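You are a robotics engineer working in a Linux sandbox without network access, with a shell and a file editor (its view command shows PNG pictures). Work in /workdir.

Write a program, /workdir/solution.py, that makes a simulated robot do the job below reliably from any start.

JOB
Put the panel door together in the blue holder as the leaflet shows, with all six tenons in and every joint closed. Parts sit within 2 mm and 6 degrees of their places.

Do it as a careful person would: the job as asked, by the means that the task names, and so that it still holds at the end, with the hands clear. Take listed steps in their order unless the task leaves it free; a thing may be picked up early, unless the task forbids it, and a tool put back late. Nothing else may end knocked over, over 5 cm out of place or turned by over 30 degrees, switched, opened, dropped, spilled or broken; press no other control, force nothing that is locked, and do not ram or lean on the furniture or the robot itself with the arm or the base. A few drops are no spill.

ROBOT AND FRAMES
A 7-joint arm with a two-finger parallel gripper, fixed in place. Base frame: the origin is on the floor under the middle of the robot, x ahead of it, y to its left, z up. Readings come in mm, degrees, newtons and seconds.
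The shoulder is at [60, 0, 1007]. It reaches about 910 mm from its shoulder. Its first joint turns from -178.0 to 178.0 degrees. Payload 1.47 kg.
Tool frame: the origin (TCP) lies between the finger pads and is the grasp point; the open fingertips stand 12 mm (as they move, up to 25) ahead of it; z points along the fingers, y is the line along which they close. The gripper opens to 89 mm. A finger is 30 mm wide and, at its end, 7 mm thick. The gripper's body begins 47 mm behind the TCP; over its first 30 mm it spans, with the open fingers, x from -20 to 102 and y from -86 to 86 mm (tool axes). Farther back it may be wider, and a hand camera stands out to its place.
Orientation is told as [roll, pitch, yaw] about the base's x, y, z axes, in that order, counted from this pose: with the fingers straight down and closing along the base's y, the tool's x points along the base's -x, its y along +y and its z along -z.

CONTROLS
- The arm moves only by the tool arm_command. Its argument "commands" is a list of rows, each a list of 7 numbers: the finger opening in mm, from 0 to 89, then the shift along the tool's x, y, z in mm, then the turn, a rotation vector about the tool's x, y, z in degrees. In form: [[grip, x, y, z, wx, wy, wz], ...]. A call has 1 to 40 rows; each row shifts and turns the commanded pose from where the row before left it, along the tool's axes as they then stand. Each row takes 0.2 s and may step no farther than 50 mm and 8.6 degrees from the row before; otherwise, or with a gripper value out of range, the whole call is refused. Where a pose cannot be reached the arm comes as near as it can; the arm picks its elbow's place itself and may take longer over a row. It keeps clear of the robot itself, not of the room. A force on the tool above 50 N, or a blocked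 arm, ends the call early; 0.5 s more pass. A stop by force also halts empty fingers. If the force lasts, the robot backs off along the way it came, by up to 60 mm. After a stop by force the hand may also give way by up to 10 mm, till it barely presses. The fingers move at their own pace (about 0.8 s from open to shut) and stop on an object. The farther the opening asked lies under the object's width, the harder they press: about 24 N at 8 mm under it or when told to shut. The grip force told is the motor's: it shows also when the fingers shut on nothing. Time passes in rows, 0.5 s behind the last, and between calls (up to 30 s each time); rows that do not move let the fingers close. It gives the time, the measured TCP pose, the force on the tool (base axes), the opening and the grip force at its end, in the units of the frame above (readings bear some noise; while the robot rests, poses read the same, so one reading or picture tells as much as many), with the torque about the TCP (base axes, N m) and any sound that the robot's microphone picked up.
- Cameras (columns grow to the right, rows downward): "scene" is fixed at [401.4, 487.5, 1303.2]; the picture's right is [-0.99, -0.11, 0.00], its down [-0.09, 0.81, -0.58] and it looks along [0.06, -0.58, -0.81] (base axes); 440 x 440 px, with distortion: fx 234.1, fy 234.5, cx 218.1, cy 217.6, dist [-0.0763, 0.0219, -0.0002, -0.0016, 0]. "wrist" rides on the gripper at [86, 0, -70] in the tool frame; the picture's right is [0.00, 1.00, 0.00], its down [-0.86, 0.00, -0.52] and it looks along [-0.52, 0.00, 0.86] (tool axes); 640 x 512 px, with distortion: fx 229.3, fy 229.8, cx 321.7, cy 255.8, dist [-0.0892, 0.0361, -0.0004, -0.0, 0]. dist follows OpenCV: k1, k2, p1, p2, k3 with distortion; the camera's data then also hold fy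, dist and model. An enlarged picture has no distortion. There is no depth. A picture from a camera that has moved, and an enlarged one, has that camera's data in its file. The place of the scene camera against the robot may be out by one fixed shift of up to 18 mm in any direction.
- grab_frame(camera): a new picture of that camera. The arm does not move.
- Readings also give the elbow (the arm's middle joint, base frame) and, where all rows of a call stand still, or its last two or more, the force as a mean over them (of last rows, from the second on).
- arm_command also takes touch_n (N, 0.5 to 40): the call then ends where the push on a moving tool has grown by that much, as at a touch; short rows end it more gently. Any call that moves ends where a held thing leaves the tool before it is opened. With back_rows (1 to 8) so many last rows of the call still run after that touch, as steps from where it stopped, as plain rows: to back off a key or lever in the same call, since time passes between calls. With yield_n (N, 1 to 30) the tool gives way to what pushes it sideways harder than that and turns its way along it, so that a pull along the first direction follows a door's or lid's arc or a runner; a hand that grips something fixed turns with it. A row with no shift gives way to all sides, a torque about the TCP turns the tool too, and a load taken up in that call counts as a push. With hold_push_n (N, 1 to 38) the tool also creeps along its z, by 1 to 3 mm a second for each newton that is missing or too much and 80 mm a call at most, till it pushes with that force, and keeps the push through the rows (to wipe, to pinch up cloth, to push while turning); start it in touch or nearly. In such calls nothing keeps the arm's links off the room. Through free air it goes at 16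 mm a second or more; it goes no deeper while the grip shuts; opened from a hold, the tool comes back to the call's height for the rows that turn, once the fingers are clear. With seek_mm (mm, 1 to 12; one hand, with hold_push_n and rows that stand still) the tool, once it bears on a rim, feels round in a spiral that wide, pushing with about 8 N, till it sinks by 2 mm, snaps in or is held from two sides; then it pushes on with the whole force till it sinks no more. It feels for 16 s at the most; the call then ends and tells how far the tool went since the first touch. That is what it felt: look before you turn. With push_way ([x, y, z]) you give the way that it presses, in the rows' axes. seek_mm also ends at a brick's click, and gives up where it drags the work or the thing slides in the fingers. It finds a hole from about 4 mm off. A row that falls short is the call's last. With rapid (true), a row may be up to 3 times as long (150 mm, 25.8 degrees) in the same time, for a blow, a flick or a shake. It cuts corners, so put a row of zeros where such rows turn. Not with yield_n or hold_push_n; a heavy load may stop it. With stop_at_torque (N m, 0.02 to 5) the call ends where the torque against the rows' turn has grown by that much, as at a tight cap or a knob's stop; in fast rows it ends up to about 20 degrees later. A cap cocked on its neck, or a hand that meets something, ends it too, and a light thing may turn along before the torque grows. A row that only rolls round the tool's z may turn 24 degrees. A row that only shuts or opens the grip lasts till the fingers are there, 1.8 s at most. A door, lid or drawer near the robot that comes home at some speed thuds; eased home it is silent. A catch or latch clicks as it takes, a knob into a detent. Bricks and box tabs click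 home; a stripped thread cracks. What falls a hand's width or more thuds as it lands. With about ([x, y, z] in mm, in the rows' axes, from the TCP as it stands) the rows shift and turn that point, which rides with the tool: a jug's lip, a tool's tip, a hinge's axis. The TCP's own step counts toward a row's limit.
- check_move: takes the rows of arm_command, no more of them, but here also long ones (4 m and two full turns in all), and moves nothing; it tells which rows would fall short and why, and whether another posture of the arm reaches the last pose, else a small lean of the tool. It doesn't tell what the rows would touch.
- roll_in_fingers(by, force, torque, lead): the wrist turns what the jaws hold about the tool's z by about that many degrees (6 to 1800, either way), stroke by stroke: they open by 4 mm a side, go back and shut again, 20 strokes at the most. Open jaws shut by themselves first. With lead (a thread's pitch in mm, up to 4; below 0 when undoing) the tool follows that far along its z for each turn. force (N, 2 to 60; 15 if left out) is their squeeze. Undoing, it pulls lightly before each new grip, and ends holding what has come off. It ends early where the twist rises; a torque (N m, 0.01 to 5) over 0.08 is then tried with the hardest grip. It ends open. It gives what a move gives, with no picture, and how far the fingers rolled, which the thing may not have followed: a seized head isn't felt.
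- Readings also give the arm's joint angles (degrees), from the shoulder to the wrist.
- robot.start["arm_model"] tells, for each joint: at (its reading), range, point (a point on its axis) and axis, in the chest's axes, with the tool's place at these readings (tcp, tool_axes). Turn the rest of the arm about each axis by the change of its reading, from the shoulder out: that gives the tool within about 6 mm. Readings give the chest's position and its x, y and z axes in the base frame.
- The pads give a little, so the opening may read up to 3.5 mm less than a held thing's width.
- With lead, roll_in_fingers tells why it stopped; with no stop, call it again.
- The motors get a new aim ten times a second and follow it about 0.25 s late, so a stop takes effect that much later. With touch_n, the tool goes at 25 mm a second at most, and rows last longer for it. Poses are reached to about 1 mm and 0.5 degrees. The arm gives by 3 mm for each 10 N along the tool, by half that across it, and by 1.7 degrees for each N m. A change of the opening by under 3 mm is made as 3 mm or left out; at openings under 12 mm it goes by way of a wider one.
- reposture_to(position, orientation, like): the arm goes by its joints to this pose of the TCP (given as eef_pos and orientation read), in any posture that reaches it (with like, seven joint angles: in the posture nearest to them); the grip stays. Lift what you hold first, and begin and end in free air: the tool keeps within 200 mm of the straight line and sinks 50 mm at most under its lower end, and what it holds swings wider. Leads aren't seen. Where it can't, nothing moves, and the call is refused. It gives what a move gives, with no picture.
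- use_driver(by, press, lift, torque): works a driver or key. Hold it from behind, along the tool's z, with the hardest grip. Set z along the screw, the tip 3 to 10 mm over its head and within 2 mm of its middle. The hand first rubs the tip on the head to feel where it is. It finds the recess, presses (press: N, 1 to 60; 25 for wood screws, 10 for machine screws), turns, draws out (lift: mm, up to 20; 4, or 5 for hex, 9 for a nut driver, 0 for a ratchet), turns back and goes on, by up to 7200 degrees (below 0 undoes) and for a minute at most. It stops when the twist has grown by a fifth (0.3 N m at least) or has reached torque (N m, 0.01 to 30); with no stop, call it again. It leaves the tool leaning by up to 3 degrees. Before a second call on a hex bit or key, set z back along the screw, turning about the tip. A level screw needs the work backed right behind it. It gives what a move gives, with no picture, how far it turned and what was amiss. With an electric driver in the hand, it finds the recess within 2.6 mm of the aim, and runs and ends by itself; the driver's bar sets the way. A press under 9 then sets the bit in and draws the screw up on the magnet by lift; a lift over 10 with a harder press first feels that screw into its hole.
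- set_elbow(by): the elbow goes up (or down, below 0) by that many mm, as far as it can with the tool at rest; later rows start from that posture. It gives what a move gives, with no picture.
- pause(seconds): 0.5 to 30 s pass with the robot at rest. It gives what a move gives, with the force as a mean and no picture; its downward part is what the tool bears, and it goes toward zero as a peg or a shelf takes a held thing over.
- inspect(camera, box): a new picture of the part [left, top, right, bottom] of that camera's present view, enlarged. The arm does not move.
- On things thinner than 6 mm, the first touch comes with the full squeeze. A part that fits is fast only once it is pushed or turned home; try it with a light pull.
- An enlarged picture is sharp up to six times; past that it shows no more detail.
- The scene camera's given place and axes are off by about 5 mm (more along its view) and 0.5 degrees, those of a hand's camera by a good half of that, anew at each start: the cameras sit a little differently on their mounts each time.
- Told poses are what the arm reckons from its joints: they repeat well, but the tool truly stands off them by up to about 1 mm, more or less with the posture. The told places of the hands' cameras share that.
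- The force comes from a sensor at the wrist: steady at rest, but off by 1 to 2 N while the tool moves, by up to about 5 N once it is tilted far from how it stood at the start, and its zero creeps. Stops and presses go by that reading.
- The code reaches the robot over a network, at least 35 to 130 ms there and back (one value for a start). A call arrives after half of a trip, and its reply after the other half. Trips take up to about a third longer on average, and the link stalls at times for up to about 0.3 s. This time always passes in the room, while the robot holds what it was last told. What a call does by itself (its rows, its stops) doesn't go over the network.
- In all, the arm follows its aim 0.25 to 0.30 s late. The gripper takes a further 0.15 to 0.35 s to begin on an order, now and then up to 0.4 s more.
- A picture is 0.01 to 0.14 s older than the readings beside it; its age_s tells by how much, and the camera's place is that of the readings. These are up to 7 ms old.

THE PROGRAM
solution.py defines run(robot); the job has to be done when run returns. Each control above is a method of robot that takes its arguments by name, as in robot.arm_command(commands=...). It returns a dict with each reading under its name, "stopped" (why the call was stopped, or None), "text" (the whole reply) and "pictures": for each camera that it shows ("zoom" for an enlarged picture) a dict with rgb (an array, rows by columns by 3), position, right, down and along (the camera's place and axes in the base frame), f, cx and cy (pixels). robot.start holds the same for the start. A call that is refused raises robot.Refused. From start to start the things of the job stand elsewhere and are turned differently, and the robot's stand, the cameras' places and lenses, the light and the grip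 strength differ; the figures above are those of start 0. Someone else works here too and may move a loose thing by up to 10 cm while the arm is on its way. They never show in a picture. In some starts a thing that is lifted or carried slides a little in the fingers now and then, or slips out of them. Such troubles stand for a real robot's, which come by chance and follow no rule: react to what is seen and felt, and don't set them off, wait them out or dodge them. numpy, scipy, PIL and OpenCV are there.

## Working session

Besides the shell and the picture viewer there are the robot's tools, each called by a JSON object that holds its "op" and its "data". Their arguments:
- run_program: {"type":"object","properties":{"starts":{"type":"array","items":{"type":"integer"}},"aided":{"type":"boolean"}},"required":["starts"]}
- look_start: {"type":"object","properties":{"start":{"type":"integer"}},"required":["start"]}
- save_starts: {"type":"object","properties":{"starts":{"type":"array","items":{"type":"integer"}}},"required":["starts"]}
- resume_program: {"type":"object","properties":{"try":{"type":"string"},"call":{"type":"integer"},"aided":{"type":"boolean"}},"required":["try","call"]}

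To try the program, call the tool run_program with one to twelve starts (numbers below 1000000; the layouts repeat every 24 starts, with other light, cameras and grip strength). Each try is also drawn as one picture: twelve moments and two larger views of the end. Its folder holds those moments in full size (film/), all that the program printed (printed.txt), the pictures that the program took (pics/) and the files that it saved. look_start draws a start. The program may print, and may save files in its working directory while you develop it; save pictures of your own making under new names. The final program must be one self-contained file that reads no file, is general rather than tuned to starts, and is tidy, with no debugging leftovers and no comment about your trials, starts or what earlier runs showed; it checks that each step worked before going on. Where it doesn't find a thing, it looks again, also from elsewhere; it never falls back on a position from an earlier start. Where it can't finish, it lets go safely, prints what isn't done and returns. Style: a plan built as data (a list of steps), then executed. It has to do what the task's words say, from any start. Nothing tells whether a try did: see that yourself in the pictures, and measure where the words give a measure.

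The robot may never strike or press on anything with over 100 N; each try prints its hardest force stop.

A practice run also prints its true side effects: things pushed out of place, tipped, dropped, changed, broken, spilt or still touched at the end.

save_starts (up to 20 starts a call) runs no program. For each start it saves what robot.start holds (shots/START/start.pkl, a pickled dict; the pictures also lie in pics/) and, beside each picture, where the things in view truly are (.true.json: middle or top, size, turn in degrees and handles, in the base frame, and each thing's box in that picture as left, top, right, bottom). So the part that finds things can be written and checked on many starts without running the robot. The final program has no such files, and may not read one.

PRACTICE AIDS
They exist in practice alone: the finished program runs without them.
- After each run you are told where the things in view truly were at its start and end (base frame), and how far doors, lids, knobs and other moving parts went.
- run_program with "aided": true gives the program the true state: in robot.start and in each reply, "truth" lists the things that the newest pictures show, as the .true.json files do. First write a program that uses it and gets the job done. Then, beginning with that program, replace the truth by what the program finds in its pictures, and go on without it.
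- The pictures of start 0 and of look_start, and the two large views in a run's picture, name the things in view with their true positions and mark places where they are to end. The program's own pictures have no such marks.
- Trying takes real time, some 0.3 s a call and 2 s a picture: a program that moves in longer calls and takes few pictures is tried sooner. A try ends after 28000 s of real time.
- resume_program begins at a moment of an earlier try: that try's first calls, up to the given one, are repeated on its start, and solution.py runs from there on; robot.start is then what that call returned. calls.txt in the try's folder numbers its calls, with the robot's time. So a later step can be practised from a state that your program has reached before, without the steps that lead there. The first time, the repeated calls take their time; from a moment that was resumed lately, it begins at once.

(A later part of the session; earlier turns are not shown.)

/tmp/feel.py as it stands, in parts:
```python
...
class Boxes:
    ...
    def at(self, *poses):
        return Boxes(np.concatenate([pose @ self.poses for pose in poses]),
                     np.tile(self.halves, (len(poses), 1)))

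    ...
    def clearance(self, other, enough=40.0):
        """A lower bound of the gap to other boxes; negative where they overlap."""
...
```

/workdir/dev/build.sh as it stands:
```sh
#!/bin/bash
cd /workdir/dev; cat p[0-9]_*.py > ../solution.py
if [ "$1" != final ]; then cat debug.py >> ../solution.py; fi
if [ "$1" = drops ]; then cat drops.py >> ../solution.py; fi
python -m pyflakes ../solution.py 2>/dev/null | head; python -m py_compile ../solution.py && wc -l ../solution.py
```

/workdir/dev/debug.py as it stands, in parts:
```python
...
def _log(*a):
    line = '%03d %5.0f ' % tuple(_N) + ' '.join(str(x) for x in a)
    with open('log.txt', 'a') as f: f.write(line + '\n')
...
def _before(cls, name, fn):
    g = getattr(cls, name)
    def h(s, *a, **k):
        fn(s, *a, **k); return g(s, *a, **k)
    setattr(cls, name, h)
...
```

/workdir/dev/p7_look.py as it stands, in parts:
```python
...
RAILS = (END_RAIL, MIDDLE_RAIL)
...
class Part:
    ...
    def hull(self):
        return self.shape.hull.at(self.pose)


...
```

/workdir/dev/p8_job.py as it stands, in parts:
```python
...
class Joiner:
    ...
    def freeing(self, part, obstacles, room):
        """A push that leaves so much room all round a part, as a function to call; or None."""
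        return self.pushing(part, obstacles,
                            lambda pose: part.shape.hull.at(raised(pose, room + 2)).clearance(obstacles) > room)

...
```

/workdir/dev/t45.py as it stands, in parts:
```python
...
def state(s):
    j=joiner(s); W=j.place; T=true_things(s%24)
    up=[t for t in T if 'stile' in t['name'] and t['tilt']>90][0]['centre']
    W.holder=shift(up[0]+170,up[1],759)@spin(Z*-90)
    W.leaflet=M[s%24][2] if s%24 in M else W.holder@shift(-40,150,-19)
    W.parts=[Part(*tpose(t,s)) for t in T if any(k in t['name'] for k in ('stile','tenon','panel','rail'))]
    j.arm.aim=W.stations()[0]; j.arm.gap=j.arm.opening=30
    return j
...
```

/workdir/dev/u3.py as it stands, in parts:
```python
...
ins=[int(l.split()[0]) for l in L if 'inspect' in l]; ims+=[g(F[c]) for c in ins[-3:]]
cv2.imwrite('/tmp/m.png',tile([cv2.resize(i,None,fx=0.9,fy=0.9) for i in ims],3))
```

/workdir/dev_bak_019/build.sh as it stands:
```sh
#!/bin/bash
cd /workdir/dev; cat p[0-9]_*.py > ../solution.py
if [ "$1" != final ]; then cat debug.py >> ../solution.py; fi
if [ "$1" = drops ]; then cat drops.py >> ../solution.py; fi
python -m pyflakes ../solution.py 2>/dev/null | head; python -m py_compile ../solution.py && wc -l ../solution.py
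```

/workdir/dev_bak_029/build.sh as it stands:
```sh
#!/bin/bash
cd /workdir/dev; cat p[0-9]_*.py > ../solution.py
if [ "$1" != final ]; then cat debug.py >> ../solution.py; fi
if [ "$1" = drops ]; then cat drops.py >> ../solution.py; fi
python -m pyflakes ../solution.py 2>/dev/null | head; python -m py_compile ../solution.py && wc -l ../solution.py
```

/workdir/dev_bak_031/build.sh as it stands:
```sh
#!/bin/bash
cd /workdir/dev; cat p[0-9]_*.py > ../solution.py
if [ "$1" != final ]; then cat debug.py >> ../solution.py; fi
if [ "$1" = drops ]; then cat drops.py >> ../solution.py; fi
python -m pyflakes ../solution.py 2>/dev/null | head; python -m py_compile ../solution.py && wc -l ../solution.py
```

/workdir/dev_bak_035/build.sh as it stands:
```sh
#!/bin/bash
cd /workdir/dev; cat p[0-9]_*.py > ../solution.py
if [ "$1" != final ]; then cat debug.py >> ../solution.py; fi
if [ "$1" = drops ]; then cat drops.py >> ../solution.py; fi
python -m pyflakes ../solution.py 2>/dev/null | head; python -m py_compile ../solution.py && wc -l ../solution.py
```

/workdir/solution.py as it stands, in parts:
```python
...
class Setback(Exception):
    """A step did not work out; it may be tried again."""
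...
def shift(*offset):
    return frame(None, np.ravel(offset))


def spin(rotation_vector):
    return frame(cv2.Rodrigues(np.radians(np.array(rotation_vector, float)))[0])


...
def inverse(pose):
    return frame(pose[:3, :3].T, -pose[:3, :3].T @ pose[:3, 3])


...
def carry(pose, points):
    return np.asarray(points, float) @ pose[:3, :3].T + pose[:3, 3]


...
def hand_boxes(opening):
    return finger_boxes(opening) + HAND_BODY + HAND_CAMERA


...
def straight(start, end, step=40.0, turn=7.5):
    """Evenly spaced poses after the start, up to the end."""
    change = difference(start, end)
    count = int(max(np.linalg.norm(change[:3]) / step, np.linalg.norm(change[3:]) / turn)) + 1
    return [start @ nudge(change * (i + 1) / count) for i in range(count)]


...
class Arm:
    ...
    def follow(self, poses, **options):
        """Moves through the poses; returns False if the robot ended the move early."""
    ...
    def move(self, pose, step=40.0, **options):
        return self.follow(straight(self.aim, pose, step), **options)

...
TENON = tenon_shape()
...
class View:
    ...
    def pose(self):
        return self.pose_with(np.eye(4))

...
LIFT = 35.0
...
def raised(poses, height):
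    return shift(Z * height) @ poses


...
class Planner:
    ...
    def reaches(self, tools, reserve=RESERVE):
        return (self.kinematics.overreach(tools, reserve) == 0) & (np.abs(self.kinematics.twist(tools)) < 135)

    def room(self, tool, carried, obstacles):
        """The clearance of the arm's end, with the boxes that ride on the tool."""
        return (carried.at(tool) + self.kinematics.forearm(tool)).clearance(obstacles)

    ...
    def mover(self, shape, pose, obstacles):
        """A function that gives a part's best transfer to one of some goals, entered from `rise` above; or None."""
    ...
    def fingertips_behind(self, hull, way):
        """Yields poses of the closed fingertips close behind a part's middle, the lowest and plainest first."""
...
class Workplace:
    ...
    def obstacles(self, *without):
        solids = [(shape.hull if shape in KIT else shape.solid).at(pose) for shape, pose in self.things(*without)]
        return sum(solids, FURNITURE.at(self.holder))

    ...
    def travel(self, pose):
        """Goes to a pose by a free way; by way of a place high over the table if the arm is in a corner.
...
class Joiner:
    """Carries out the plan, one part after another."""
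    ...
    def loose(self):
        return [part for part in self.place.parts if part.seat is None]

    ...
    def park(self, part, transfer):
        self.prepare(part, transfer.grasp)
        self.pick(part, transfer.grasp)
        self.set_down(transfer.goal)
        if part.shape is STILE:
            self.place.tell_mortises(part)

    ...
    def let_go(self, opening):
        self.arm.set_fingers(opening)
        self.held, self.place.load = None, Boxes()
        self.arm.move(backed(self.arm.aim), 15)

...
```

```bash
cd /workdir/dev; cat > rack_hook.py <<'E'

# ---- test hook: stands a tenon on its edge against the rail rack
_advance = Joiner.advance; _DONE = []
class _End(BaseException): pass
def _tadvance(s, seats):
    if not _DONE:
        _DONE.append(1); H = s.place.holder
        goal = H @ shift(-244, 48, 0) @ spin(Z * 90) @ spin(Y * 90)
        for part in [p for p in s.loose() if p.shape is TENON]:
            t = s.planner.mover(TENON, part.pose, s.place.obstacles(part))([goal], LIFT)
            if t: break
        s.park(part, t)
        way = -H[:3, 0]; obs = s.place.obstacles(part)
        tool = next(t for t in s.planner.fingertips_behind(part.hull, way) if s.planner.reaches(t) and s.planner.room(t, hand_boxes(0), obs) > 0.5)
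        s.arm.opening = 0.0; s.place.travel(raised(tool, LIFT)); s.arm.move(tool, 5, touch_n=3)
        s.arm.follow(straight(s.arm.aim, shift(way * 27) @ s.arm.aim, 2), touch_n=3)
        s.arm.move(shift(-way * 6) @ s.arm.aim, 3); s.arm.move(raised(s.arm.aim, LIFT), 10)
        s.place.parts.remove(part)
        raise Setback("test set-up done")
    if seats[0].shape is TENON and len(seats) < 3 and all(abs(p.pose[2, 2]) > 0.9 for p in s.loose() if p.shape is TENON):
        raise _End
    _advance(s, seats)
Joiner.advance = _tadvance
_take = Joiner.take
def _ttake(s, part, grasp, *a):
    if grasp.width > 30 and part.shape is TENON and abs(carry(inverse(s.place.holder), part.pose[:3, 3])[0] + 264) < 3:
        _log('END PINCH gap', s.arm.gap); s.let_go(grasp.opening); raise Setback("forced miss")
    _take(s, part, grasp, *a)
Joiner.take = _ttake
_before(Joiner, 'let_go', lambda s, o: _log('  gap before letting go', s.arm.gap, 'F', s.arm.force))
_run2 = run
def run(robot):
    try: _run2(robot)
    except _End: _log('TEST OVER')
E
./build.sh; cat rack_hook.py >> ../solution.py; python -m py_compile ../solution.py; cat /tmp/t8.txt | cut -c1-150
```

```text
2314 ../solution.py
0 15s ten[ 0 10] w20 l0/0 t-31/-19 c4.1 | end[ 0 52] w40 l45/45 t46/-20 c5.2 | PARK end[ 0 48] w40 l15/15 t-2/0 c2.1 | mid[-2 48] w20 l30/30 t-59/83 c
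1 9s mid[ 0 38] w40 l30/30 t-20/-7 c2.5 | PARK end[ -6 -48] w20 l51/15 t-30/-71 c3.0 | end[-6 46] w20 l60/30 t119/-82 c3.6 | end[ 0 25] w40 l15/15 t33
2 13s ten[ 1 11] w8 l0/0 t44/-87 c1.2 | ten[ 0 15] w8 l0/0 t53/-87 c1.7 | ten[-1 12] w8 l15/15 t54/75 c1.6 | ten[-1 12] w8 l15/15 t59/-70 c1.6
```

{"op": "run_program", "data": {"starts": [15]}}

```text
start 15: the program ran to its end; ended at 100 s after 42 calls; force stops 0; side effects: none; picture: runs/046_start15/film.png
truly, at the start (base frame, mm): door stile middle [460.0, -20.0, 769.0], turned -90.0 degrees; door stile middle [385.0, -20.0, 769.0], turned -90.0 degrees; end rail middle [455.0, 396.0, 802.0], turned 2.0 degrees; middle rail middle [589.0, 213.0, 811.0], turned 148.0 degrees; end rail middle [684.0, 251.0, 802.0], turned 99.0 degrees; loose tenon middle [370.0, 315.0, 767.0], turned -90.0 degrees; loose tenon middle [370.0, 265.0, 767.0], turned -90.0 degrees; loose tenon middle [370.0, 215.0, 767.0], turned -90.0 degrees; loose tenon middle [425.0, 315.0, 767.0], turned -90.0 degrees; loose tenon middle [425.0, 265.0, 767.0], turned -90.0 degrees; loose tenon middle [425.0, 215.0, 767.0], turned -90.0 degrees; door panel middle [432.0, -320.0, 818.0], turned -90.0 degrees; door panel middle [533.0, -320.0, 818.0], turned -90.0 degrees; door parts board middle [495.0, -20.0, 755.0], turned -90.0 degrees; door holder middle [555.0, -20.0, 763.0], turned -90.0 degrees
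truly, at the end (base frame, mm): door stile middle [460.0, -20.0, 769.0], turned -90.0 degrees; door stile middle [385.0, -20.0, 769.0], turned -90.0 degrees; end rail middle [455.0, 396.0, 802.0], turned 2.0 degrees; middle rail middle [589.0, 213.0, 811.0], turned 148.0 degrees; end rail middle [684.0, 251.0, 802.0], turned 99.0 degrees; loose tenon middle [370.0, 315.0, 767.0], turned -90.0 degrees; loose tenon middle [370.0, 265.0, 767.0], turned -90.0 degrees; loose tenon middle [370.0, 215.0, 767.0], turned -90.0 degrees; loose tenon middle [425.0, 315.0, 767.0], turned -90.0 degrees; loose tenon middle [425.0, 265.0, 767.0], turned -90.0 degrees; loose tenon middle [425.0, 215.0, 767.0], turned -90.0 degrees; door panel middle [432.0, -320.0, 818.0], turned -90.0 degrees; door panel middle [533.0, -320.0, 818.0], turned -90.0 degrees; cross screwdriver middle [700.0, 680.0, 895.0], turned -94.0 degrees
s())
    ~~~~~~~~~~~~^^^^^^^^^^^^^^^^^^^
  File "solution.py", line 2326, in _tadvance
    s.park(part, t)
    ~~~~~~^^^^^^^^^
  File "solution.py", line 2258, in h
    fn(s, *a, **k); return g(s, *a, **k)
    ~~^^^^^^^^^^^^
  File "solution.py", line 2262, in <lambda>
    _before(Joiner, 'park', lambda s, p, t: _log('PARK', _pp(p), '->', t.goal[:3, 3], 'w%d lean %.0f/%.0f cost %.1f' % (t.grasp.width, lean_of(p.pose @ t.grasp.tool), lean_of(t.tool), t.cost)))
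                                                                       ^^^^^^
AttributeError: 'NoneType' object has no attribute 'goal'
```

```bash
cd /workdir/dev; export PYTHONPATH=.:$PYTHONPATH; cat > t50.py <<'E'
from t45 import *
for s in range(24):
    j=state(s); H=j.place.holder; goal=H@shift(-244,48,0)@spin(Z*90)@spin(Y*90)
    near=[round(TENON.hull.at(goal).clearance(p.hull,200)) for p in j.loose() if p.shape in RAILS]
    if min(near)<50: continue
    part=[p for p in j.loose() if p.shape is TENON][0]
    t=j.planner.mover(TENON,part.pose,j.place.obstacles(part))([goal],LIFT)
    q=Part(TENON,H@shift(-263.8,48,0)@spin(Z*90)@spin(Y*90))
    print(s,H[:2,3],near,t and round(t.cost,1),bool(j.freeing(q,j.place.obstacles(),9)),flush=True)
E
timeout 100 python3 t50.py; cut -c1-60 /tmp/t8.txt; grep -c . /tmp/t8.txt; grep -E "FAIL|LOOP|NOROUTE|Error" /tmp/t8.txt
```

```text
3 [605.  30.] [162, 88, 117] 11.1 True
9 [655. -20.] [76, 116, 87] None True
16 [555. 130.] [200, 95, 82] None True
19 [605.  80.] [76, 91, 85] None True
23 [605. 180.] [163, 101, 102] None True
0 15s ten[ 0 10] w20 l0/0 t-31/-19 c4.1 | end[ 0 52] w40 l45
1 9s mid[ 0 38] w40 l30/30 t-20/-7 c2.5 | PARK end[ -6 -48] 
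2 13s ten[ 1 11] w8 l0/0 t44/-87 c1.2 | ten[ 0 15] w8 l0/0 t
3 8s mid[ 3 48] w20 l45/45 t63/87 c2.8 | ten[ 0 14] w8 l0/0 
4 6s ten[ 0 15] w8 l0/0 t36/69 c1.6 | ten[ 1 12] w8 l15/15 t
5 9s PARK mid[  0 -42] w40 l30/60 t-17/87 c8.0 | ten[ 0 14] 
6 14s mid[ 0 24] w40 l30/30 t-20/-2 c2.5 | PARK end[  0 -36]
7 9s PARK end[  0 -50] w40 l45/45 t-38/-43 c7.0 | ten[ 0 15]
8 13s end[-2 48] w20 l30/30 t-19/96 c1.4 | mid[-6 46] w20 l1
9 14s end[-2 48] w20 l30/30 t52/-102 c1.5 | ten[ 0 15] w8 l0
10 6s ten[ 0 15] w8 l0/0 t40/74 c1.7 | ten[-1 12] w8 l15/15 
11 7s ten[ 0 15] w8 l0/0 t47/77 c1.7 | ten[ 1 11] w8 l0/0 t4
12 8s ten[ 0 14] w8 l0/0 t48/86 c1.7 | ten[-1 12] w8 l15/15 
13 5s ten[ 0 15] w8 l0/0 t37/74 c1.7 | ten[-1 12] w8 l15/15 
14 9s ten[ 0 15] w8 l0/0 t55/86 c1.7 | ten[-1 12] w8 l15/15 
15 8s ten[ 0 14] w8 l0/0 t48/-87 c1.7 | ten[-1 12] w8 l15/15
16 11s end[-2 48] w20 l30/30 t37/92 c1.4 | ten[ 0 15] w8 l0/
17 13s end[-2 24] w20 l30/30 t-53/-102 c1.5 | ten[ 0 15] w8 
18 11s end[-8 31] w20 l45/45 t-12/76 c3.1 | ten[ 0 15] w8 l0
19 10s ten[ 0 10] w20 l0/0 t-37/-22 c4.2 | mid[ 0 38] w40 l3
20 9s mid[-13  -1] w20 l45/45 t-28/84 c4.0 | ten[ 0 14] w8 l
21 9s mid[-2 48] w20 l30/30 t-61/75 c1.4 | ten[ 0 15] w8 l0/
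22 9s ten[ 0 15] w8 l0/0 t41/80 c1.7 | ten[-1 12] w8 l15/15 
23 9s mid[ 7 43] w20 l45/45 t48/73 c2.9 | ten[ 0 14] w8 l0/0
24
```

{"op": "run_program", "data": {"starts": [3]}}

```text
start 3: the program ran to its end; ended at 431 s after 192 calls; force stops 0; side effects: none; picture: runs/047_start3/film.png
truly, at the start (base frame, mm): door stile middle [510.0, 30.0, 769.0], turned -90.0 degrees; door stile middle [435.0, 30.0, 769.0], turned -90.0 degrees; end rail middle [561.0, 450.0, 802.0], turned 127.0 degrees; middle rail middle [724.0, 386.0, 802.0], turned -87.0 degrees; end rail middle [670.0, 417.0, 811.0], turned 75.0 degrees; loose tenon middle [420.0, 365.0, 767.0], turned -90.0 degrees; loose tenon middle [420.0, 315.0, 767.0], turned -90.0 degrees; loose tenon middle [420.0, 265.0, 767.0], turned -90.0 degrees; loose tenon middle [475.0, 365.0, 767.0], turned -90.0 degrees; loose tenon middle [475.0, 315.0, 767.0], turned -90.0 degrees; loose tenon middle [475.0, 265.0, 767.0], turned -90.0 degrees; door panel middle [482.0, -270.0, 818.0], turned -90.0 degrees; door panel middle [583.0, -270.0, 818.0], turned -90.0 degrees; door holder middle [605.0, 30.0, 763.0], turned -90.0 degrees; door parts board middle [545.0, 30.0, 755.0], turned -90.0 degrees; blue t-shirt middle [612.0, -532.0, 758.0], its own corners (two of the hem, then the upper outer ends) [[462.0, -647.0, 742.0], [545.0, -521.0, 765.0], [495.0, -594.0, 746.0], [374.0, -567.0, 747.0]], the middle of its top edge [476.0, -404.0, 742.0], 25% lying open
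truly, at the end (base frame, mm): door stile middle [605.0, 30.0, 779.0], turned -90.0 degrees; door stile middle [435.0, 30.0, 769.0], turned -90.0 degrees; end rail middle [561.0, 450.0, 802.0], turned 127.0 degrees; middle rail middle [724.0, 386.0, 802.0], turned -87.0 degrees; end rail middle [670.0, 417.0, 811.0], turned 75.0 degrees; loose tenon middle [606.0, 30.0, 799.0], turned -90.0 degrees; loose tenon middle [420.0, 315.0, 767.0], turned -90.0 degrees; loose tenon middle [420.0, 265.0, 767.0], turned -90.0 degrees; loose tenon middle [475.0, 365.0, 767.0], turned -90.0 degrees; loose tenon middle [475.0, 315.0, 767.0], turned -90.0 degrees; loose tenon middle [406.0, -211.0, 767.0], turned -44.0 degrees; door panel middle [482.0, -270.0, 818.0], turned -90.0 degrees; door panel middle [583.0, -270.0, 818.0], turned -90.0 degrees; door holder middle [605.0, 30.0, 763.0], turned -90.0 degrees; door parts board middle [545.0, 30.0, 755.0], turned -90.0 degrees; door leaflet middle [838.0, -41.0, 873.0], turned -94.0 degrees
Setback: test set-up done.
```

```bash
cd /workdir/runs; d=$(ls -d 047*); cat $d/printed.txt; grep -v "  fit\|votes\|lower:\|settled" $d/log.txt | cut -c1-230 | tail -70
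```

```text
Setback: test set-up done.
000     0 RISE [-20.   1.  -7. 111.   0.  68. 153.] [ 488. -217.  994.] 0
046   118 STOCK [605.43  30.56 758.79] True ['panel@[ 582.5 -269.9  818.4] yaw-90 tilt2.0', 'panel@[ 482.6 -270.   818.6] yaw-90 tilt2.2', 'stile@[435.5  30.4 768.8] yaw90 tilt180.0', 'stile@[510.4  30.4 768.8] yaw90 tilt0.0', 'en
046   118 PARK tenon@[475.1 264.1 766.4] yaw-90 tilt0.0 -> [652.63 274.72 758.79] w8 lean 30/60 cost 10.5
054   135   closed gap 8.0 F [-0.6 -0.2  1. ]
055   137   picked gap 8.0 F [-0.5 -0.2  0.6] q [ 10.  11.  13. 133.  49.  34.  71.]
057   143 set_elbow {'by': 97.06395805458578} [64.6, 45.4, -25.4, 118.6, 51.6, -34.6, -3.3]
063   152   enters True
064   153   stop: stopped in row 5: touch [-0.4  1.3 -0.4] gap 8.0
064   153   gap before letting go 8.0 F [-0.4  1.3 -0.4]
067   156   released [-0.   -0.13  0.52]
067   156 RISE [ 66.  45. -21. 126.  51. -42.   1.] [580. 274. 810.] 0
072   180   stop: stopped in row 11: touch [-0.7 -0.8  2.5] gap 0.0
074   183 SETBACK test set-up done
098   250 STOCK [605.43  30.56 758.79] True ['panel@[ 582.5 -269.9  818.4] yaw-90 tilt2.0', 'panel@[ 482.6 -270.   818.6] yaw-90 tilt2.2', 'stile@[435.5  30.4 768.8] yaw90 tilt180.0', 'stile@[510.4  30.4 768.8] yaw90 tilt0.0', 'en
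098   250 FIT stile@[510.4  30.4 768.8] yaw90 tilt0.0 -> [ 0.  0. 20.] w20 lean 0/0 cost 0.3 [0. 0. 6.]
112   280   closed gap 19.9 F [-0.7  0.5  0. ]
113   282   picked gap 19.9 F [-0.1  0.2 -1.5] q [-12.  10.  16. 132.  -4.  38. -83.]
121   296   wiggle 1.0 above 14.20 dF [-0.7  0.4 -0.6] dT [-0.   -0.08 -0.07]
122   298   enters True
123   300   stop: stopped in row 7: touch [-0.2  0.1 -0.3] gap 19.9
127   305   middle [0.18 0.42 0.  ] camera side [-1.  0.  0.]
131   310   gap before letting go 19.9 F [-0.2 -0.1  0.1]
134   313   released [0.52 0.68 0.29]
134   313 PARK tenon@[652.4 287.6 754.1] yaw90 tilt90.0 -> [505.56  -9.76 752.79] w36 lean 0/0 cost 8.6
142   335   closed gap 36.0 F [-0.1  0.2  0.2]
143   337   picked gap 36.0 F [-0.2  0.3  0. ] q [ 30.  46.  -8.  77.   6.  58. 112.]
148   347   enters True
149   348   stop: stopped in row 5: touch [-0.3  0.1  0.6] gap 36.0
149   348   gap before letting go 36.0 F [-0.3  0.1  0.6]
152   351   released [ 0.92 -0.36  0.51]
152   351 PARK tenon@[506.5 -10.1 753.3] yaw-180 tilt90.0 -> [ 406.22 -210.09  766.79] w20 lean 30/60 cost 12.2
160   368   closed gap 19.9 F [-0.3 -0.1  0.9]
161   370   picked gap 19.9 F [-0.3  0.   0.6] q [ -7.  16.  -8. 126.  40.  54.  47.]
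166   383   enters True
167   384   stop: stopped in row 5: touch [-0.3  0.6  1. ] gap 19.9
167   384   gap before letting go 19.9 F [-0.3  0.6  1. ]
170   387   released [ 0.11 -0.84  0.3 ]
170   387 FIT tenon@[419.6 363.9 765.2] yaw-91 tilt0.0 -> [ 0.   0.  39.5] w8 lean 0/0 cost 0.6 [ 0.  0. 12.]
180   407   closed gap 8.0 F [0.2 0.2 0.2]
181   409   picked gap 8.0 F [0.2 0.2 0.1] q [ 33.  19.  14. 117.  -7.  44. -40.]
186   421   wiggle 1.0 above 18.17 dF [-0.3  0.2  4. ] dT [ 0.    0.03 -0.01]
187   425   wiggle 1.8 above 14.78 dF [-0.4 -1.3  0.2] dT [ 0.02 -0.01 -0.01]
188   426   enters True
189   428   gap before letting go 8.0 F [-0.3  0.1  0.1]
192   431   released [-0.14 -0.33  0.67]
192   431 TEST OVER
```

```bash
cd /workdir/dev; ./build.sh final; cp ../solution.py final_048.py; md5sum ../solution.py; cd ../runs; for d in 036_* 045_* 046_* 047_*; do echo $d $(wc -l < $d/calls.txt) $(ls $d/pics | grep -c png) $(stat -c %y $d/solution.py | cut -c12-19) $(stat -c %y $d/pics/000_wrist.png | cut -c12-19) $(stat -c %y $d/calls.txt | cut -c12-19) $(stat -c %y $d/film.png | cut -c12-19); done; grep -h "END real" 0[2-4]*/log.txt | tail -30
```

```text
2188 ../solution.py
21770a824e21adec93e81c1909bb09c8  ../solution.py
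036_start1008 420 160 21:25:46 00:00:00 00:00:00 00:00:00
036_start1009 393 123 21:26:34 00:00:00 00:00:00 00:00:00
036_start1010 464 147 21:27:44 00:00:00 00:00:00 00:00:00
036_start1011 400 116 21:25:53 00:00:00 00:00:00 00:00:00
036_start1012 385 116 21:26:40 00:00:00 00:00:00 00:00:00
036_start1013 404 122 21:25:51 00:00:00 00:00:00 00:00:00
036_start1014 331 135 21:27:43 00:00:00 00:00:00 00:00:00
036_start1015 490 154 21:27:47 00:00:00 00:00:00 00:00:00
036_start1016 449 144 21:26:38 00:00:00 00:00:00 00:00:00
036_start1017 382 118 21:27:27 00:00:00 00:00:00 00:00:00
036_start1018 383 118 21:26:33 00:00:00 00:00:00 00:00:00
036_start1019 383 121 21:25:51 00:00:00 00:00:00 00:00:00
045_start1020 397 117 00:40:49 00:00:00 00:00:00 00:00:00
045_start1021 457 149 00:40:38 00:00:00 00:00:00 00:00:00
045_start1022 369 153 00:41:42 00:00:00 00:00:00 00:00:00
045_start1023 754 276 00:41:34 00:00:00 00:00:00 00:00:00
045_start1024 462 148 00:39:50 00:00:00 00:00:00 00:00:00
045_start1025 432 122 00:39:52 00:00:00 00:00:00 00:00:00
045_start1026 415 123 00:39:53 00:00:00 00:00:00 00:00:00
045_start1027 380 116 00:41:40 00:00:00 00:00:00 00:00:00
045_start1028 380 120 00:39:45 00:00:00 00:00:00 00:00:00
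045_start1029 426 130 00:40:44 00:00:00 00:00:00 00:00:00
045_start1030 391 116 00:41:33 00:00:00 00:00:00 00:00:00
045_start1031 384 116 00:40:50 00:00:00 00:00:00 00:00:00
046_start15 42 23 01:49:52 00:00:00 00:00:00 00:00:00
047_start3 192 66 01:54:23 00:00:00 00:00:00 00:00:00
386   768 END real 1673 cpu 137
408   768 END real 1699 cpu 129
393   713 END real 1554 cpu 117
406   773 END real 1746 cpu 132
688  1373 END real 2737 cpu 320
446   840 END real 1874 cpu 143
376   719 END real 1579 cpu 125
386   732 END real 1699 cpu 137
440   873 END real 1853 cpu 147
418   801 END real 1743 cpu 134
400   756 END real 1954 cpu 114
392   694 END real 1801 cpu 117
398   748 END real 1881 cpu 111
456   915 END real 2267 cpu 175
395   701 END real 1804 cpu 99
414   769 END real 1991 cpu 117
451   803 END real 2055 cpu 129
382   697 END real 1816 cpu 104
395   725 END real 1798 cpu 108
431   819 END real 2018 cpu 133
417   750 END real 1894 cpu 83
463   874 END real 2024 cpu 120
399   730 END real 1736 cpu 85
428   788 END real 1831 cpu 94
000     0 END real 0 cpu 0
021   642 END real 99 cpu 3
399  1524 END real 2060 cpu 312
110   290 END real 561 cpu 134
113   390 END real 535 cpu 107
042   100 END real 182 cpu 40
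```

{"op": "run_program", "data": {"starts": [1032,1033,1034,1035,1036,1037,1038,1039,1040,1041]}}

```text
start 1032: the program ran to its end; ended at 744 s after 391 calls; force stops 0; side effects: none; picture: runs/048_start1032/film.png
truly, at the start (base frame, mm): door stile middle [605.0, 71.0, 769.0], turned 103.0 degrees; door stile middle [535.0, 80.0, 769.0], turned -90.0 degrees; end rail middle [783.0, 205.0, 811.0], turned -77.0 degrees; middle rail middle [733.0, 318.0, 811.0], turned -34.0 degrees; end rail middle [746.0, 457.0, 811.0], turned -11.0 degrees; loose tenon middle [520.0, 415.0, 767.0], turned -90.0 degrees; loose tenon middle [520.0, 365.0, 767.0], turned -90.0 degrees; loose tenon middle [520.0, 315.0, 767.0], turned -90.0 degrees; loose tenon middle [575.0, 415.0, 767.0], turned -90.0 degrees; loose tenon middle [575.0, 365.0, 767.0], turned -90.0 degrees; loose tenon middle [575.0, 315.0, 767.0], turned -90.0 degrees; door panel middle [582.0, -220.0, 818.0], turned -90.0 degrees; door panel middle [682.0, -220.0, 818.0], turned -90.0 degrees; door parts board middle [645.0, 80.0, 755.0], turned -90.0 degrees; door holder middle [705.0, 80.0, 763.0], turned -90.0 degrees
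truly, at the end (base frame, mm): door stile middle [705.0, 80.0, 779.0], turned -90.0 degrees; door stile middle [705.0, 81.0, 944.0], turned -90.0 degrees; end rail middle [704.0, -69.0, 861.0], turned 89.0 degrees; middle rail middle [705.0, 81.0, 861.0], turned 90.0 degrees; end rail middle [705.0, 231.0, 861.0], turned -90.0 degrees; door panel middle [705.0, 156.0, 861.0], turned -90.0 degrees; door panel middle [705.0, 6.0, 861.0], turned -90.0 degrees; door holder middle [705.0, 80.0, 763.0], turned -90.0 degrees; door parts board middle [645.0, 80.0, 755.0], turned -90.0 degrees; door leaflet middle [934.0, 26.0, 873.0], turned -90.0 degrees
The door is put together.

start 1033: the program ran to its end; ended at 782 s after 427 calls; force stops 0; side effects: none; picture: runs/048_start1033/film.png
truly, at the start (base frame, mm): door stile middle [610.0, 80.0, 769.0], turned -90.0 degrees; door stile middle [535.0, 80.0, 769.0], turned -90.0 degrees; end rail middle [644.0, 448.0, 811.0], turned -19.0 degrees; middle rail middle [750.0, 438.0, 811.0], turned -78.0 degrees; end rail middle [870.0, 351.0, 793.0], turned -5.0 degrees; loose tenon middle [520.0, 415.0, 767.0], turned -90.0 degrees; loose tenon middle [520.0, 365.0, 767.0], turned -90.0 degrees; loose tenon middle [520.0, 315.0, 767.0], turned -90.0 degrees; loose tenon middle [575.0, 415.0, 767.0], turned -90.0 degrees; loose tenon middle [575.0, 365.0, 767.0], turned -90.0 degrees; loose tenon middle [575.0, 315.0, 767.0], turned -90.0 degrees; door panel middle [582.0, -220.0, 818.0], turned -90.0 degrees; door panel middle [682.0, -220.0, 818.0], turned -90.0 degrees; door parts board middle [645.0, 80.0, 755.0], turned -90.0 degrees; door holder middle [705.0, 80.0, 763.0], turned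 -90.0 degrees
truly, at the end (base frame, mm): door stile middle [705.0, 79.0, 779.0], turned -90.0 degrees; door stile middle [705.0, 79.0, 944.0], turned -90.0 degrees; end rail middle [705.0, 229.0, 861.0], turned -90.0 degrees; middle rail middle [705.0, 79.0, 861.0], turned -90.0 degrees; end rail middle [705.0, -71.0, 861.0], turned 89.0 degrees; door panel middle [705.0, 5.0, 861.0], turned -90.0 degrees; door panel middle [705.0, 154.0, 861.0], turned 90.0 degrees; door parts board middle [645.0, 80.0, 755.0], turned -90.0 degrees; door holder middle [705.0, 80.0, 763.0], turned -90.0 degrees
The door is put together.

start 1034: the program ran to its end; ended at 1373 s after 626 calls; force stops 0; side effects: none; picture: runs/048_start1034/film.png
truly, at the start (base frame, mm): door stile middle [440.0, -65.0, 769.0], turned -90.0 degrees; door stile middle [385.0, -20.0, 769.0], turned -90.0 degrees; end rail middle [638.0, 6.0, 811.0], turned 88.0 degrees; middle rail middle [645.0, 218.0, 811.0], turned 13.0 degrees; end rail middle [531.0, 336.0, 811.0], turned -112.0 degrees; loose tenon middle [370.0, 315.0, 767.0], turned -90.0 degrees; loose tenon middle [370.0, 265.0, 767.0], turned -90.0 degrees; loose tenon middle [370.0, 215.0, 767.0], turned -90.0 degrees; loose tenon middle [425.0, 315.0, 767.0], turned -90.0 degrees; loose tenon middle [425.0, 265.0, 767.0], turned -90.0 degrees; loose tenon middle [425.0, 215.0, 767.0], turned -90.0 degrees; door panel middle [432.0, -320.0, 818.0], turned -90.0 degrees; door panel middle [533.0, -320.0, 818.0], turned -90.0 degrees; door holder middle [555.0, -20.0, 763.0], turned -90.0 degrees; door parts board middle [495.0, -20.0, 755.0], turned -90.0 degrees; blue t-shirt middle [562.0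, -582.0, 758.0], its own corners (two of the hem, then the upper outer ends) [[412.0, -697.0, 742.0], [495.0, -571.0, 765.0], [445.0, -644.0, 746.0], [324.0, -617.0, 747.0]], the middle of its top edge [426.0, -454.0, 742.0], 25% lying open
truly, at the end (base frame, mm): door stile middle [555.0, -19.0, 779.0], turned -90.0 degrees; door stile middle [556.0, -20.0, 944.0], turned -90.0 degrees; end rail middle [555.0, -169.0, 861.0], turned 91.0 degrees; middle rail middle [555.0, -19.0, 861.0], turned -90.0 degrees; end rail middle [555.0, 130.0, 861.0], turned -90.0 degrees; door panel middle [555.0, 56.0, 861.0], turned 90.0 degrees; door panel middle [555.0, -94.0, 861.0], turned -90.0 degrees; door parts board middle [495.0, -20.0, 755.0], turned -90.0 degrees; door holder middle [555.0, -20.0, 763.0], turned -90.0 degrees; door leaflet middle [794.0, 72.0, 873.0], turned -90.0 degrees
Setback: the arm was stopped on its way (stopped in row 11: the held thing left the tool; the commanded pose is now the measured one).
Setback: the middle rail slipped out of the fingers.
Setback: the middle rail was missed.
Setback: the middle rail slipped out of the fingers.
Setback: the arm was stopped on its way (stopped in row 25: the held thing left the tool; the commanded pose is now the measured one).
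Setback: the tenon slipped out of the fingers.
The door is put together.

start 1035: the program ran to its end; ended at 721 s after 390 calls; force stops 0; side effects: none; picture: runs/048_start1035/film.png
truly, at the start (base frame, mm): door stile middle [510.0, 30.0, 769.0], turned -90.0 degrees; door stile middle [435.0, 30.0, 769.0], turned -90.0 degrees; end rail middle [561.0, 450.0, 802.0], turned 127.0 degrees; middle rail middle [724.0, 386.0, 802.0], turned -87.0 degrees; end rail middle [670.0, 417.0, 811.0], turned 75.0 degrees; loose tenon middle [420.0, 365.0, 767.0], turned -90.0 degrees; loose tenon middle [420.0, 315.0, 767.0], turned -90.0 degrees; loose tenon middle [420.0, 265.0, 767.0], turned -90.0 degrees; loose tenon middle [475.0, 365.0, 767.0], turned -90.0 degrees; loose tenon middle [475.0, 315.0, 767.0], turned -90.0 degrees; loose tenon middle [475.0, 265.0, 767.0], turned -90.0 degrees; door panel middle [482.0, -270.0, 818.0], turned -90.0 degrees; door panel middle [582.0, -270.0, 818.0], turned -90.0 degrees; door parts board middle [545.0, 30.0, 755.0], turned -90.0 degrees; door holder middle [605.0, 30.0, 763.0], turned -90.0 degrees; door leaflet middle [838.0, -41.0, 873.0], turned -94.0 degrees
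truly, at the end (base frame, mm): door stile middle [605.0, 30.0, 779.0], turned -90.0 degrees; door stile middle [605.0, 30.0, 944.0], turned -90.0 degrees; end rail middle [605.0, 180.0, 861.0], turned -89.0 degrees; middle rail middle [605.0, 31.0, 861.0], turned -90.0 degrees; end rail middle [605.0, -120.0, 861.0], turned 90.0 degrees; door panel middle [605.0, -44.0, 861.0], turned -90.0 degrees; door panel middle [605.0, 105.0, 861.0], turned 90.0 degrees; door parts board middle [545.0, 30.0, 755.0], turned -90.0 degrees; door holder middle [605.0, 30.0, 763.0], turned -90.0 degrees
The door is put together.

start 1036: the program ran to its end; ended at 839 s after 461 calls; force stops 0; side effects: none; picture: runs/048_start1036/film.png
truly, at the start (base frame, mm): door stile middle [467.0, 220.0, 769.0], turned -96.0 degrees; door stile middle [385.0, 180.0, 769.0], turned -90.0 degrees; end rail middle [338.0, 372.0, 811.0], turned 19.0 degrees; middle rail middle [639.0, 432.0, 811.0], turned -15.0 degrees; end rail middle [530.0, 401.0, 811.0], turned 65.0 degrees; loose tenon middle [370.0, 515.0, 767.0], turned -90.0 degrees; loose tenon middle [370.0, 465.0, 767.0], turned -90.0 degrees; loose tenon middle [370.0, 415.0, 767.0], turned -90.0 degrees; loose tenon middle [425.0, 515.0, 767.0], turned -90.0 degrees; loose tenon middle [425.0, 465.0, 767.0], turned -90.0 degrees; loose tenon middle [425.0, 415.0, 767.0], turned -90.0 degrees; door panel middle [432.0, -120.0, 818.0], turned -90.0 degrees; door panel middle [532.0, -120.0, 818.0], turned -90.0 degrees; door parts board middle [495.0, 180.0, 755.0], turned -90.0 degrees
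truly, at the end (base frame, mm): door stile middle [556.0, 181.0, 779.0], turned -90.0 degrees; door stile middle [556.0, 180.0, 944.0], turned -90.0 degrees; end rail middle [555.0, 31.0, 861.0], turned 91.0 degrees; middle rail middle [555.0, 180.0, 861.0], turned 90.0 degrees; end rail middle [556.0, 330.0, 861.0], turned -90.0 degrees; door panel middle [555.0, 105.0, 861.0], turned 90.0 degrees; door panel middle [555.0, 255.0, 861.0], turned 90.0 degrees; door holder middle [555.0, 180.0, 763.0], turned -90.0 degrees; door parts board middle [495.0, 180.0, 755.0], turned -90.0 degrees
Setback: the arm was stopped on its way (stopped in row 16: the held thing left the tool; the commanded pose is now the measured one).
Setback: the end rail slipped out of the fingers.
The door is put together.

start 1037: the program ran to its end; ended at 753 s after 408 calls; force stops 0; side effects: none; picture: runs/048_start1037/film.png
truly, at the start (base frame, mm): door stile middle [510.0, 80.0, 769.0], turned -90.0 degrees; door stile middle [435.0, 80.0, 769.0], turned -90.0 degrees; end rail middle [550.0, 325.0, 811.0], turned -175.0 degrees; middle rail middle [797.0, 430.0, 750.0], turned 104.0 degrees; end rail middle [699.0, 316.0, 811.0], turned -175.0 degrees; loose tenon middle [420.0, 415.0, 767.0], turned -90.0 degrees; loose tenon middle [420.0, 365.0, 767.0], turned -90.0 degrees; loose tenon middle [420.0, 315.0, 767.0], turned -90.0 degrees; loose tenon middle [475.0, 415.0, 767.0], turned -90.0 degrees; loose tenon middle [475.0, 365.0, 767.0], turned -90.0 degrees; loose tenon middle [475.0, 315.0, 767.0], turned -90.0 degrees; door panel middle [482.0, -220.0, 818.0], turned -90.0 degrees; door panel middle [582.0, -220.0, 818.0], turned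 -90.0 degrees; door parts board middle [545.0, 80.0, 755.0], turned -90.0 degrees; door holder middle [605.0, 80.0, 763.0], turned -90.0 degrees
truly, at the end (base frame, mm): door stile middle [605.0, 80.0, 779.0], turned -90.0 degrees; door stile middle [605.0, 79.0, 944.0], turned -90.0 degrees; end rail middle [604.0, -70.0, 861.0], turned 90.0 degrees; middle rail middle [605.0, 79.0, 861.0], turned -90.0 degrees; end rail middle [606.0, 230.0, 861.0], turned -90.0 degrees; door panel middle [605.0, 5.0, 861.0], turned 90.0 degrees; door panel middle [605.0, 155.0, 861.0], turned 90.0 degrees; door holder middle [605.0, 80.0, 763.0], turned -90.0 degrees; door parts board middle [545.0, 80.0, 755.0], turned -90.0 degrees
The door is put together.

start 1038: the program ran to its end; ended at 787 s after 418 calls; force stops 0; side effects: none; picture: runs/048_start1038/film.png
truly, at the start (base frame, mm): door stile middle [560.0, 30.0, 769.0], turned -90.0 degrees; door stile middle [485.0, 30.0, 769.0], turned -90.0 degrees; end rail middle [482.0, 457.0, 802.0], turned -116.0 degrees; middle rail middle [756.0, 380.0, 811.0], turned 98.0 degrees; end rail middle [832.0, 313.0, 750.0], turned 90.0 degrees; loose tenon middle [470.0, 365.0, 767.0], turned -90.0 degrees; loose tenon middle [470.0, 315.0, 767.0], turned -90.0 degrees; loose tenon middle [470.0, 265.0, 767.0], turned -90.0 degrees; loose tenon middle [525.0, 365.0, 767.0], turned -90.0 degrees; loose tenon middle [525.0, 315.0, 767.0], turned -90.0 degrees; loose tenon middle [525.0, 265.0, 767.0], turned -90.0 degrees; door panel middle [532.0, -270.0, 818.0], turned -90.0 degrees; door panel middle [632.0, -270.0, 818.0], turned -90.0 degrees; door parts board middle [595.0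, 30.0, 755.0], turned -90.0 degrees; door holder middle [655.0, 30.0, 763.0], turned -90.0 degrees
truly, at the end (base frame, mm): door stile middle [656.0, 30.0, 779.0], turned -90.0 degrees; door stile middle [655.0, 30.0, 944.0], turned -90.0 degrees; end rail middle [655.0, -120.0, 861.0], turned 90.0 degrees; middle rail middle [656.0, 30.0, 861.0], turned 90.0 degrees; end rail middle [655.0, 180.0, 861.0], turned -90.0 degrees; door panel middle [656.0, -45.0, 861.0], turned -90.0 degrees; door panel middle [656.0, 104.0, 861.0], turned 90.0 degrees; door parts board middle [595.0, 30.0, 755.0], turned -90.0 degrees; door holder middle [655.0, 30.0, 763.0], turned -90.0 degrees
Setback: the arm was stopped on its way (stopped in row 29: the held thing left the tool; the commanded pose is now the measured one).
Setback: the end rail slipped out of the fingers.
The door is put together.

start 1039: the program ran to its end; ended at 730 s after 400 calls; force stops 0; side effects: none; picture: runs/048_start1039/film.png
truly, at the start (base frame, mm): door stile middle [560.0, 80.0, 769.0], turned -90.0 degrees; door stile middle [485.0, 80.0, 769.0], turned -90.0 degrees; end rail middle [425.0, 498.0, 802.0], turned 64.0 degrees; middle rail middle [712.0, 298.0, 811.0], turned 10.0 degrees; end rail middle [850.0, 340.0, 750.0], turned 77.0 degrees; loose tenon middle [470.0, 415.0, 767.0], turned -90.0 degrees; loose tenon middle [470.0, 365.0, 767.0], turned -90.0 degrees; loose tenon middle [470.0, 315.0, 767.0], turned -90.0 degrees; loose tenon middle [525.0, 415.0, 767.0], turned -90.0 degrees; loose tenon middle [525.0, 365.0, 767.0], turned -90.0 degrees; loose tenon middle [525.0, 315.0, 767.0], turned -90.0 degrees; door panel middle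 [532.0, -220.0, 818.0], turned -90.0 degrees; door panel middle [632.0, -220.0, 818.0], turned -90.0 degrees
truly, at the end (base frame, mm): door stile middle [656.0, 80.0, 779.0], turned -90.0 degrees; door stile middle [656.0, 80.0, 944.0], turned -90.0 degrees; end rail middle [656.0, 230.0, 861.0], turned -91.0 degrees; middle rail middle [655.0, 80.0, 861.0], turned 90.0 degrees; end rail middle [655.0, -70.0, 861.0], turned 89.0 degrees; door panel middle [655.0, 5.0, 861.0], turned 90.0 degrees; door panel middle [656.0, 154.0, 861.0], turned 90.0 degrees; door parts board middle [595.0, 80.0, 755.0], turned -90.0 degrees; door holder middle [655.0, 80.0, 763.0], turned -90.0 degrees
The door is put together.

start 1040: the program ran to its end; ended at 987 s after 517 calls; force stops 0; side effects: none; picture: runs/048_start1040/film.png
truly, at the start (base frame, mm): door stile middle [610.0, 80.0, 769.0], turned -90.0 degrees; door stile middle [535.0, 80.0, 769.0], turned -90.0 degrees; end rail middle [787.0, 130.0, 811.0], turned -148.0 degrees; middle rail middle [752.0, 318.0, 811.0], turned 58.0 degrees; end rail middle [738.0, 437.0, 811.0], turned 13.0 degrees; loose tenon middle [520.0, 415.0, 767.0], turned -90.0 degrees; loose tenon middle [520.0, 365.0, 767.0], turned -90.0 degrees; loose tenon middle [520.0, 315.0, 767.0], turned -90.0 degrees; loose tenon middle [575.0, 415.0, 767.0], turned -90.0 degrees; loose tenon middle [575.0, 365.0, 767.0], turned -90.0 degrees; loose tenon middle [575.0, 315.0, 767.0], turned -90.0 degrees; door panel middle [582.0, -220.0, 818.0], turned -90.0 degrees; door panel middle [682.0, -220.0, 818.0], turned -90.0 degrees
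truly, at the end (base frame, mm): door stile middle [705.0, 80.0, 779.0], turned 90.0 degrees; door stile middle [705.0, 80.0, 944.0], turned -90.0 degrees; end rail middle [705.0, 231.0, 861.0], turned -91.0 degrees; middle rail middle [705.0, 81.0, 861.0], turned 90.0 degrees; end rail middle [705.0, -69.0, 861.0], turned 90.0 degrees; door panel middle [705.0, 156.0, 861.0], turned -90.0 degrees; door panel middle [705.0, 5.0, 861.0], turned -90.0 degrees; door parts board middle [645.0, 80.0, 755.0], turned -90.0 degrees; door holder middle [705.0, 80.0, 763.0], turned -90.0 degrees
Setback: the arm was stopped on its way (stopped in row 5: the held thing left the tool; the commanded pose is now the measured one).
Setback: the stile slipped out of the fingers.
Setback: the stile had to be pushed to where it can be taken.
The door is put together.

start 1041: the program ran to its end; ended at 707 s after 373 calls; force stops 0; side effects: none; picture: runs/048_start1041/film.png
truly, at the start (base frame, mm): door stile middle [560.0, -20.0, 769.0], turned -90.0 degrees; door stile middle [485.0, -20.0, 769.0], turned -90.0 degrees; end rail middle [590.0, 201.0, 811.0], turned -123.0 degrees; middle rail middle [687.0, 360.0, 811.0], turned 161.0 degrees; end rail middle [744.0, 333.0, 811.0], turned 78.0 degrees; loose tenon middle [470.0, 315.0, 767.0], turned -90.0 degrees; loose tenon middle [470.0, 265.0, 767.0], turned -90.0 degrees; loose tenon middle [470.0, 215.0, 767.0], turned -90.0 degrees; loose tenon middle [525.0, 315.0, 767.0], turned -90.0 degrees; loose tenon middle [525.0, 265.0, 767.0], turned -90.0 degrees; loose tenon middle [525.0, 215.0, 767.0], turned -90.0 degrees; door panel middle [532.0, -320.0, 818.0], turned -90.0 degrees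; door panel middle [632.0, -320.0, 818.0], turned -90.0 degrees; door parts board middle [595.0, -20.0, 755.0], turned -90.0 degrees
truly, at the end (base frame, mm): door stile middle [656.0, -21.0, 779.0], turned -90.0 degrees; door stile middle [656.0, -21.0, 944.0], turned -90.0 degrees; end rail middle [655.0, -171.0, 861.0], turned 90.0 degrees; middle rail middle [656.0, -21.0, 861.0], turned 91.0 degrees; end rail middle [656.0, 129.0, 861.0], turned -90.0 degrees; door panel middle [656.0, 53.0, 861.0], turned 90.0 degrees; door panel middle [656.0, -96.0, 861.0], turned -90.0 degrees; door parts board middle [595.0, -20.0, 755.0], turned -90.0 degrees; door holder middle [655.0, -20.0, 763.0], turned -90.0 degrees
The door is put together.
```

```bash
cd /workdir; md5sum solution.py runs/048_start1032/solution.py; python -m pyflakes solution.py; grep -nE "pickle|open\(|truth|harness|hook|_log" solution.py | head; awk 'length>120' solution.py | wc -l; python3 - <<'E'
import cv2,glob,numpy as np
ims=[]
for s in range(1032,1042):
    im=cv2.imread(f'/workdir/runs/048_start{s}/film.png'); h,w=im.shape[:2]
    if s==1032: print(im.shape)
    c=im[int(h*0.55):]; c=cv2.resize(c,(900,int(c.shape[0]*900/w)),interpolation=cv2.INTER_AREA); cv2.putText(c,str(s),(8,30),0,1,(0,0,255),2); ims.append(c)
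cv2.imwrite('/tmp/m.png',np.vstack([np.hstack(ims[i:i+2]) for i in range(0,10,2)]))
E
```

```text
21770a824e21adec93e81c1909bb09c8  solution.py
21770a824e21adec93e81c1909bb09c8  runs/048_start1032/solution.py
0
(1000, 1280, 3)
python3.13: No module named pyflakes
```

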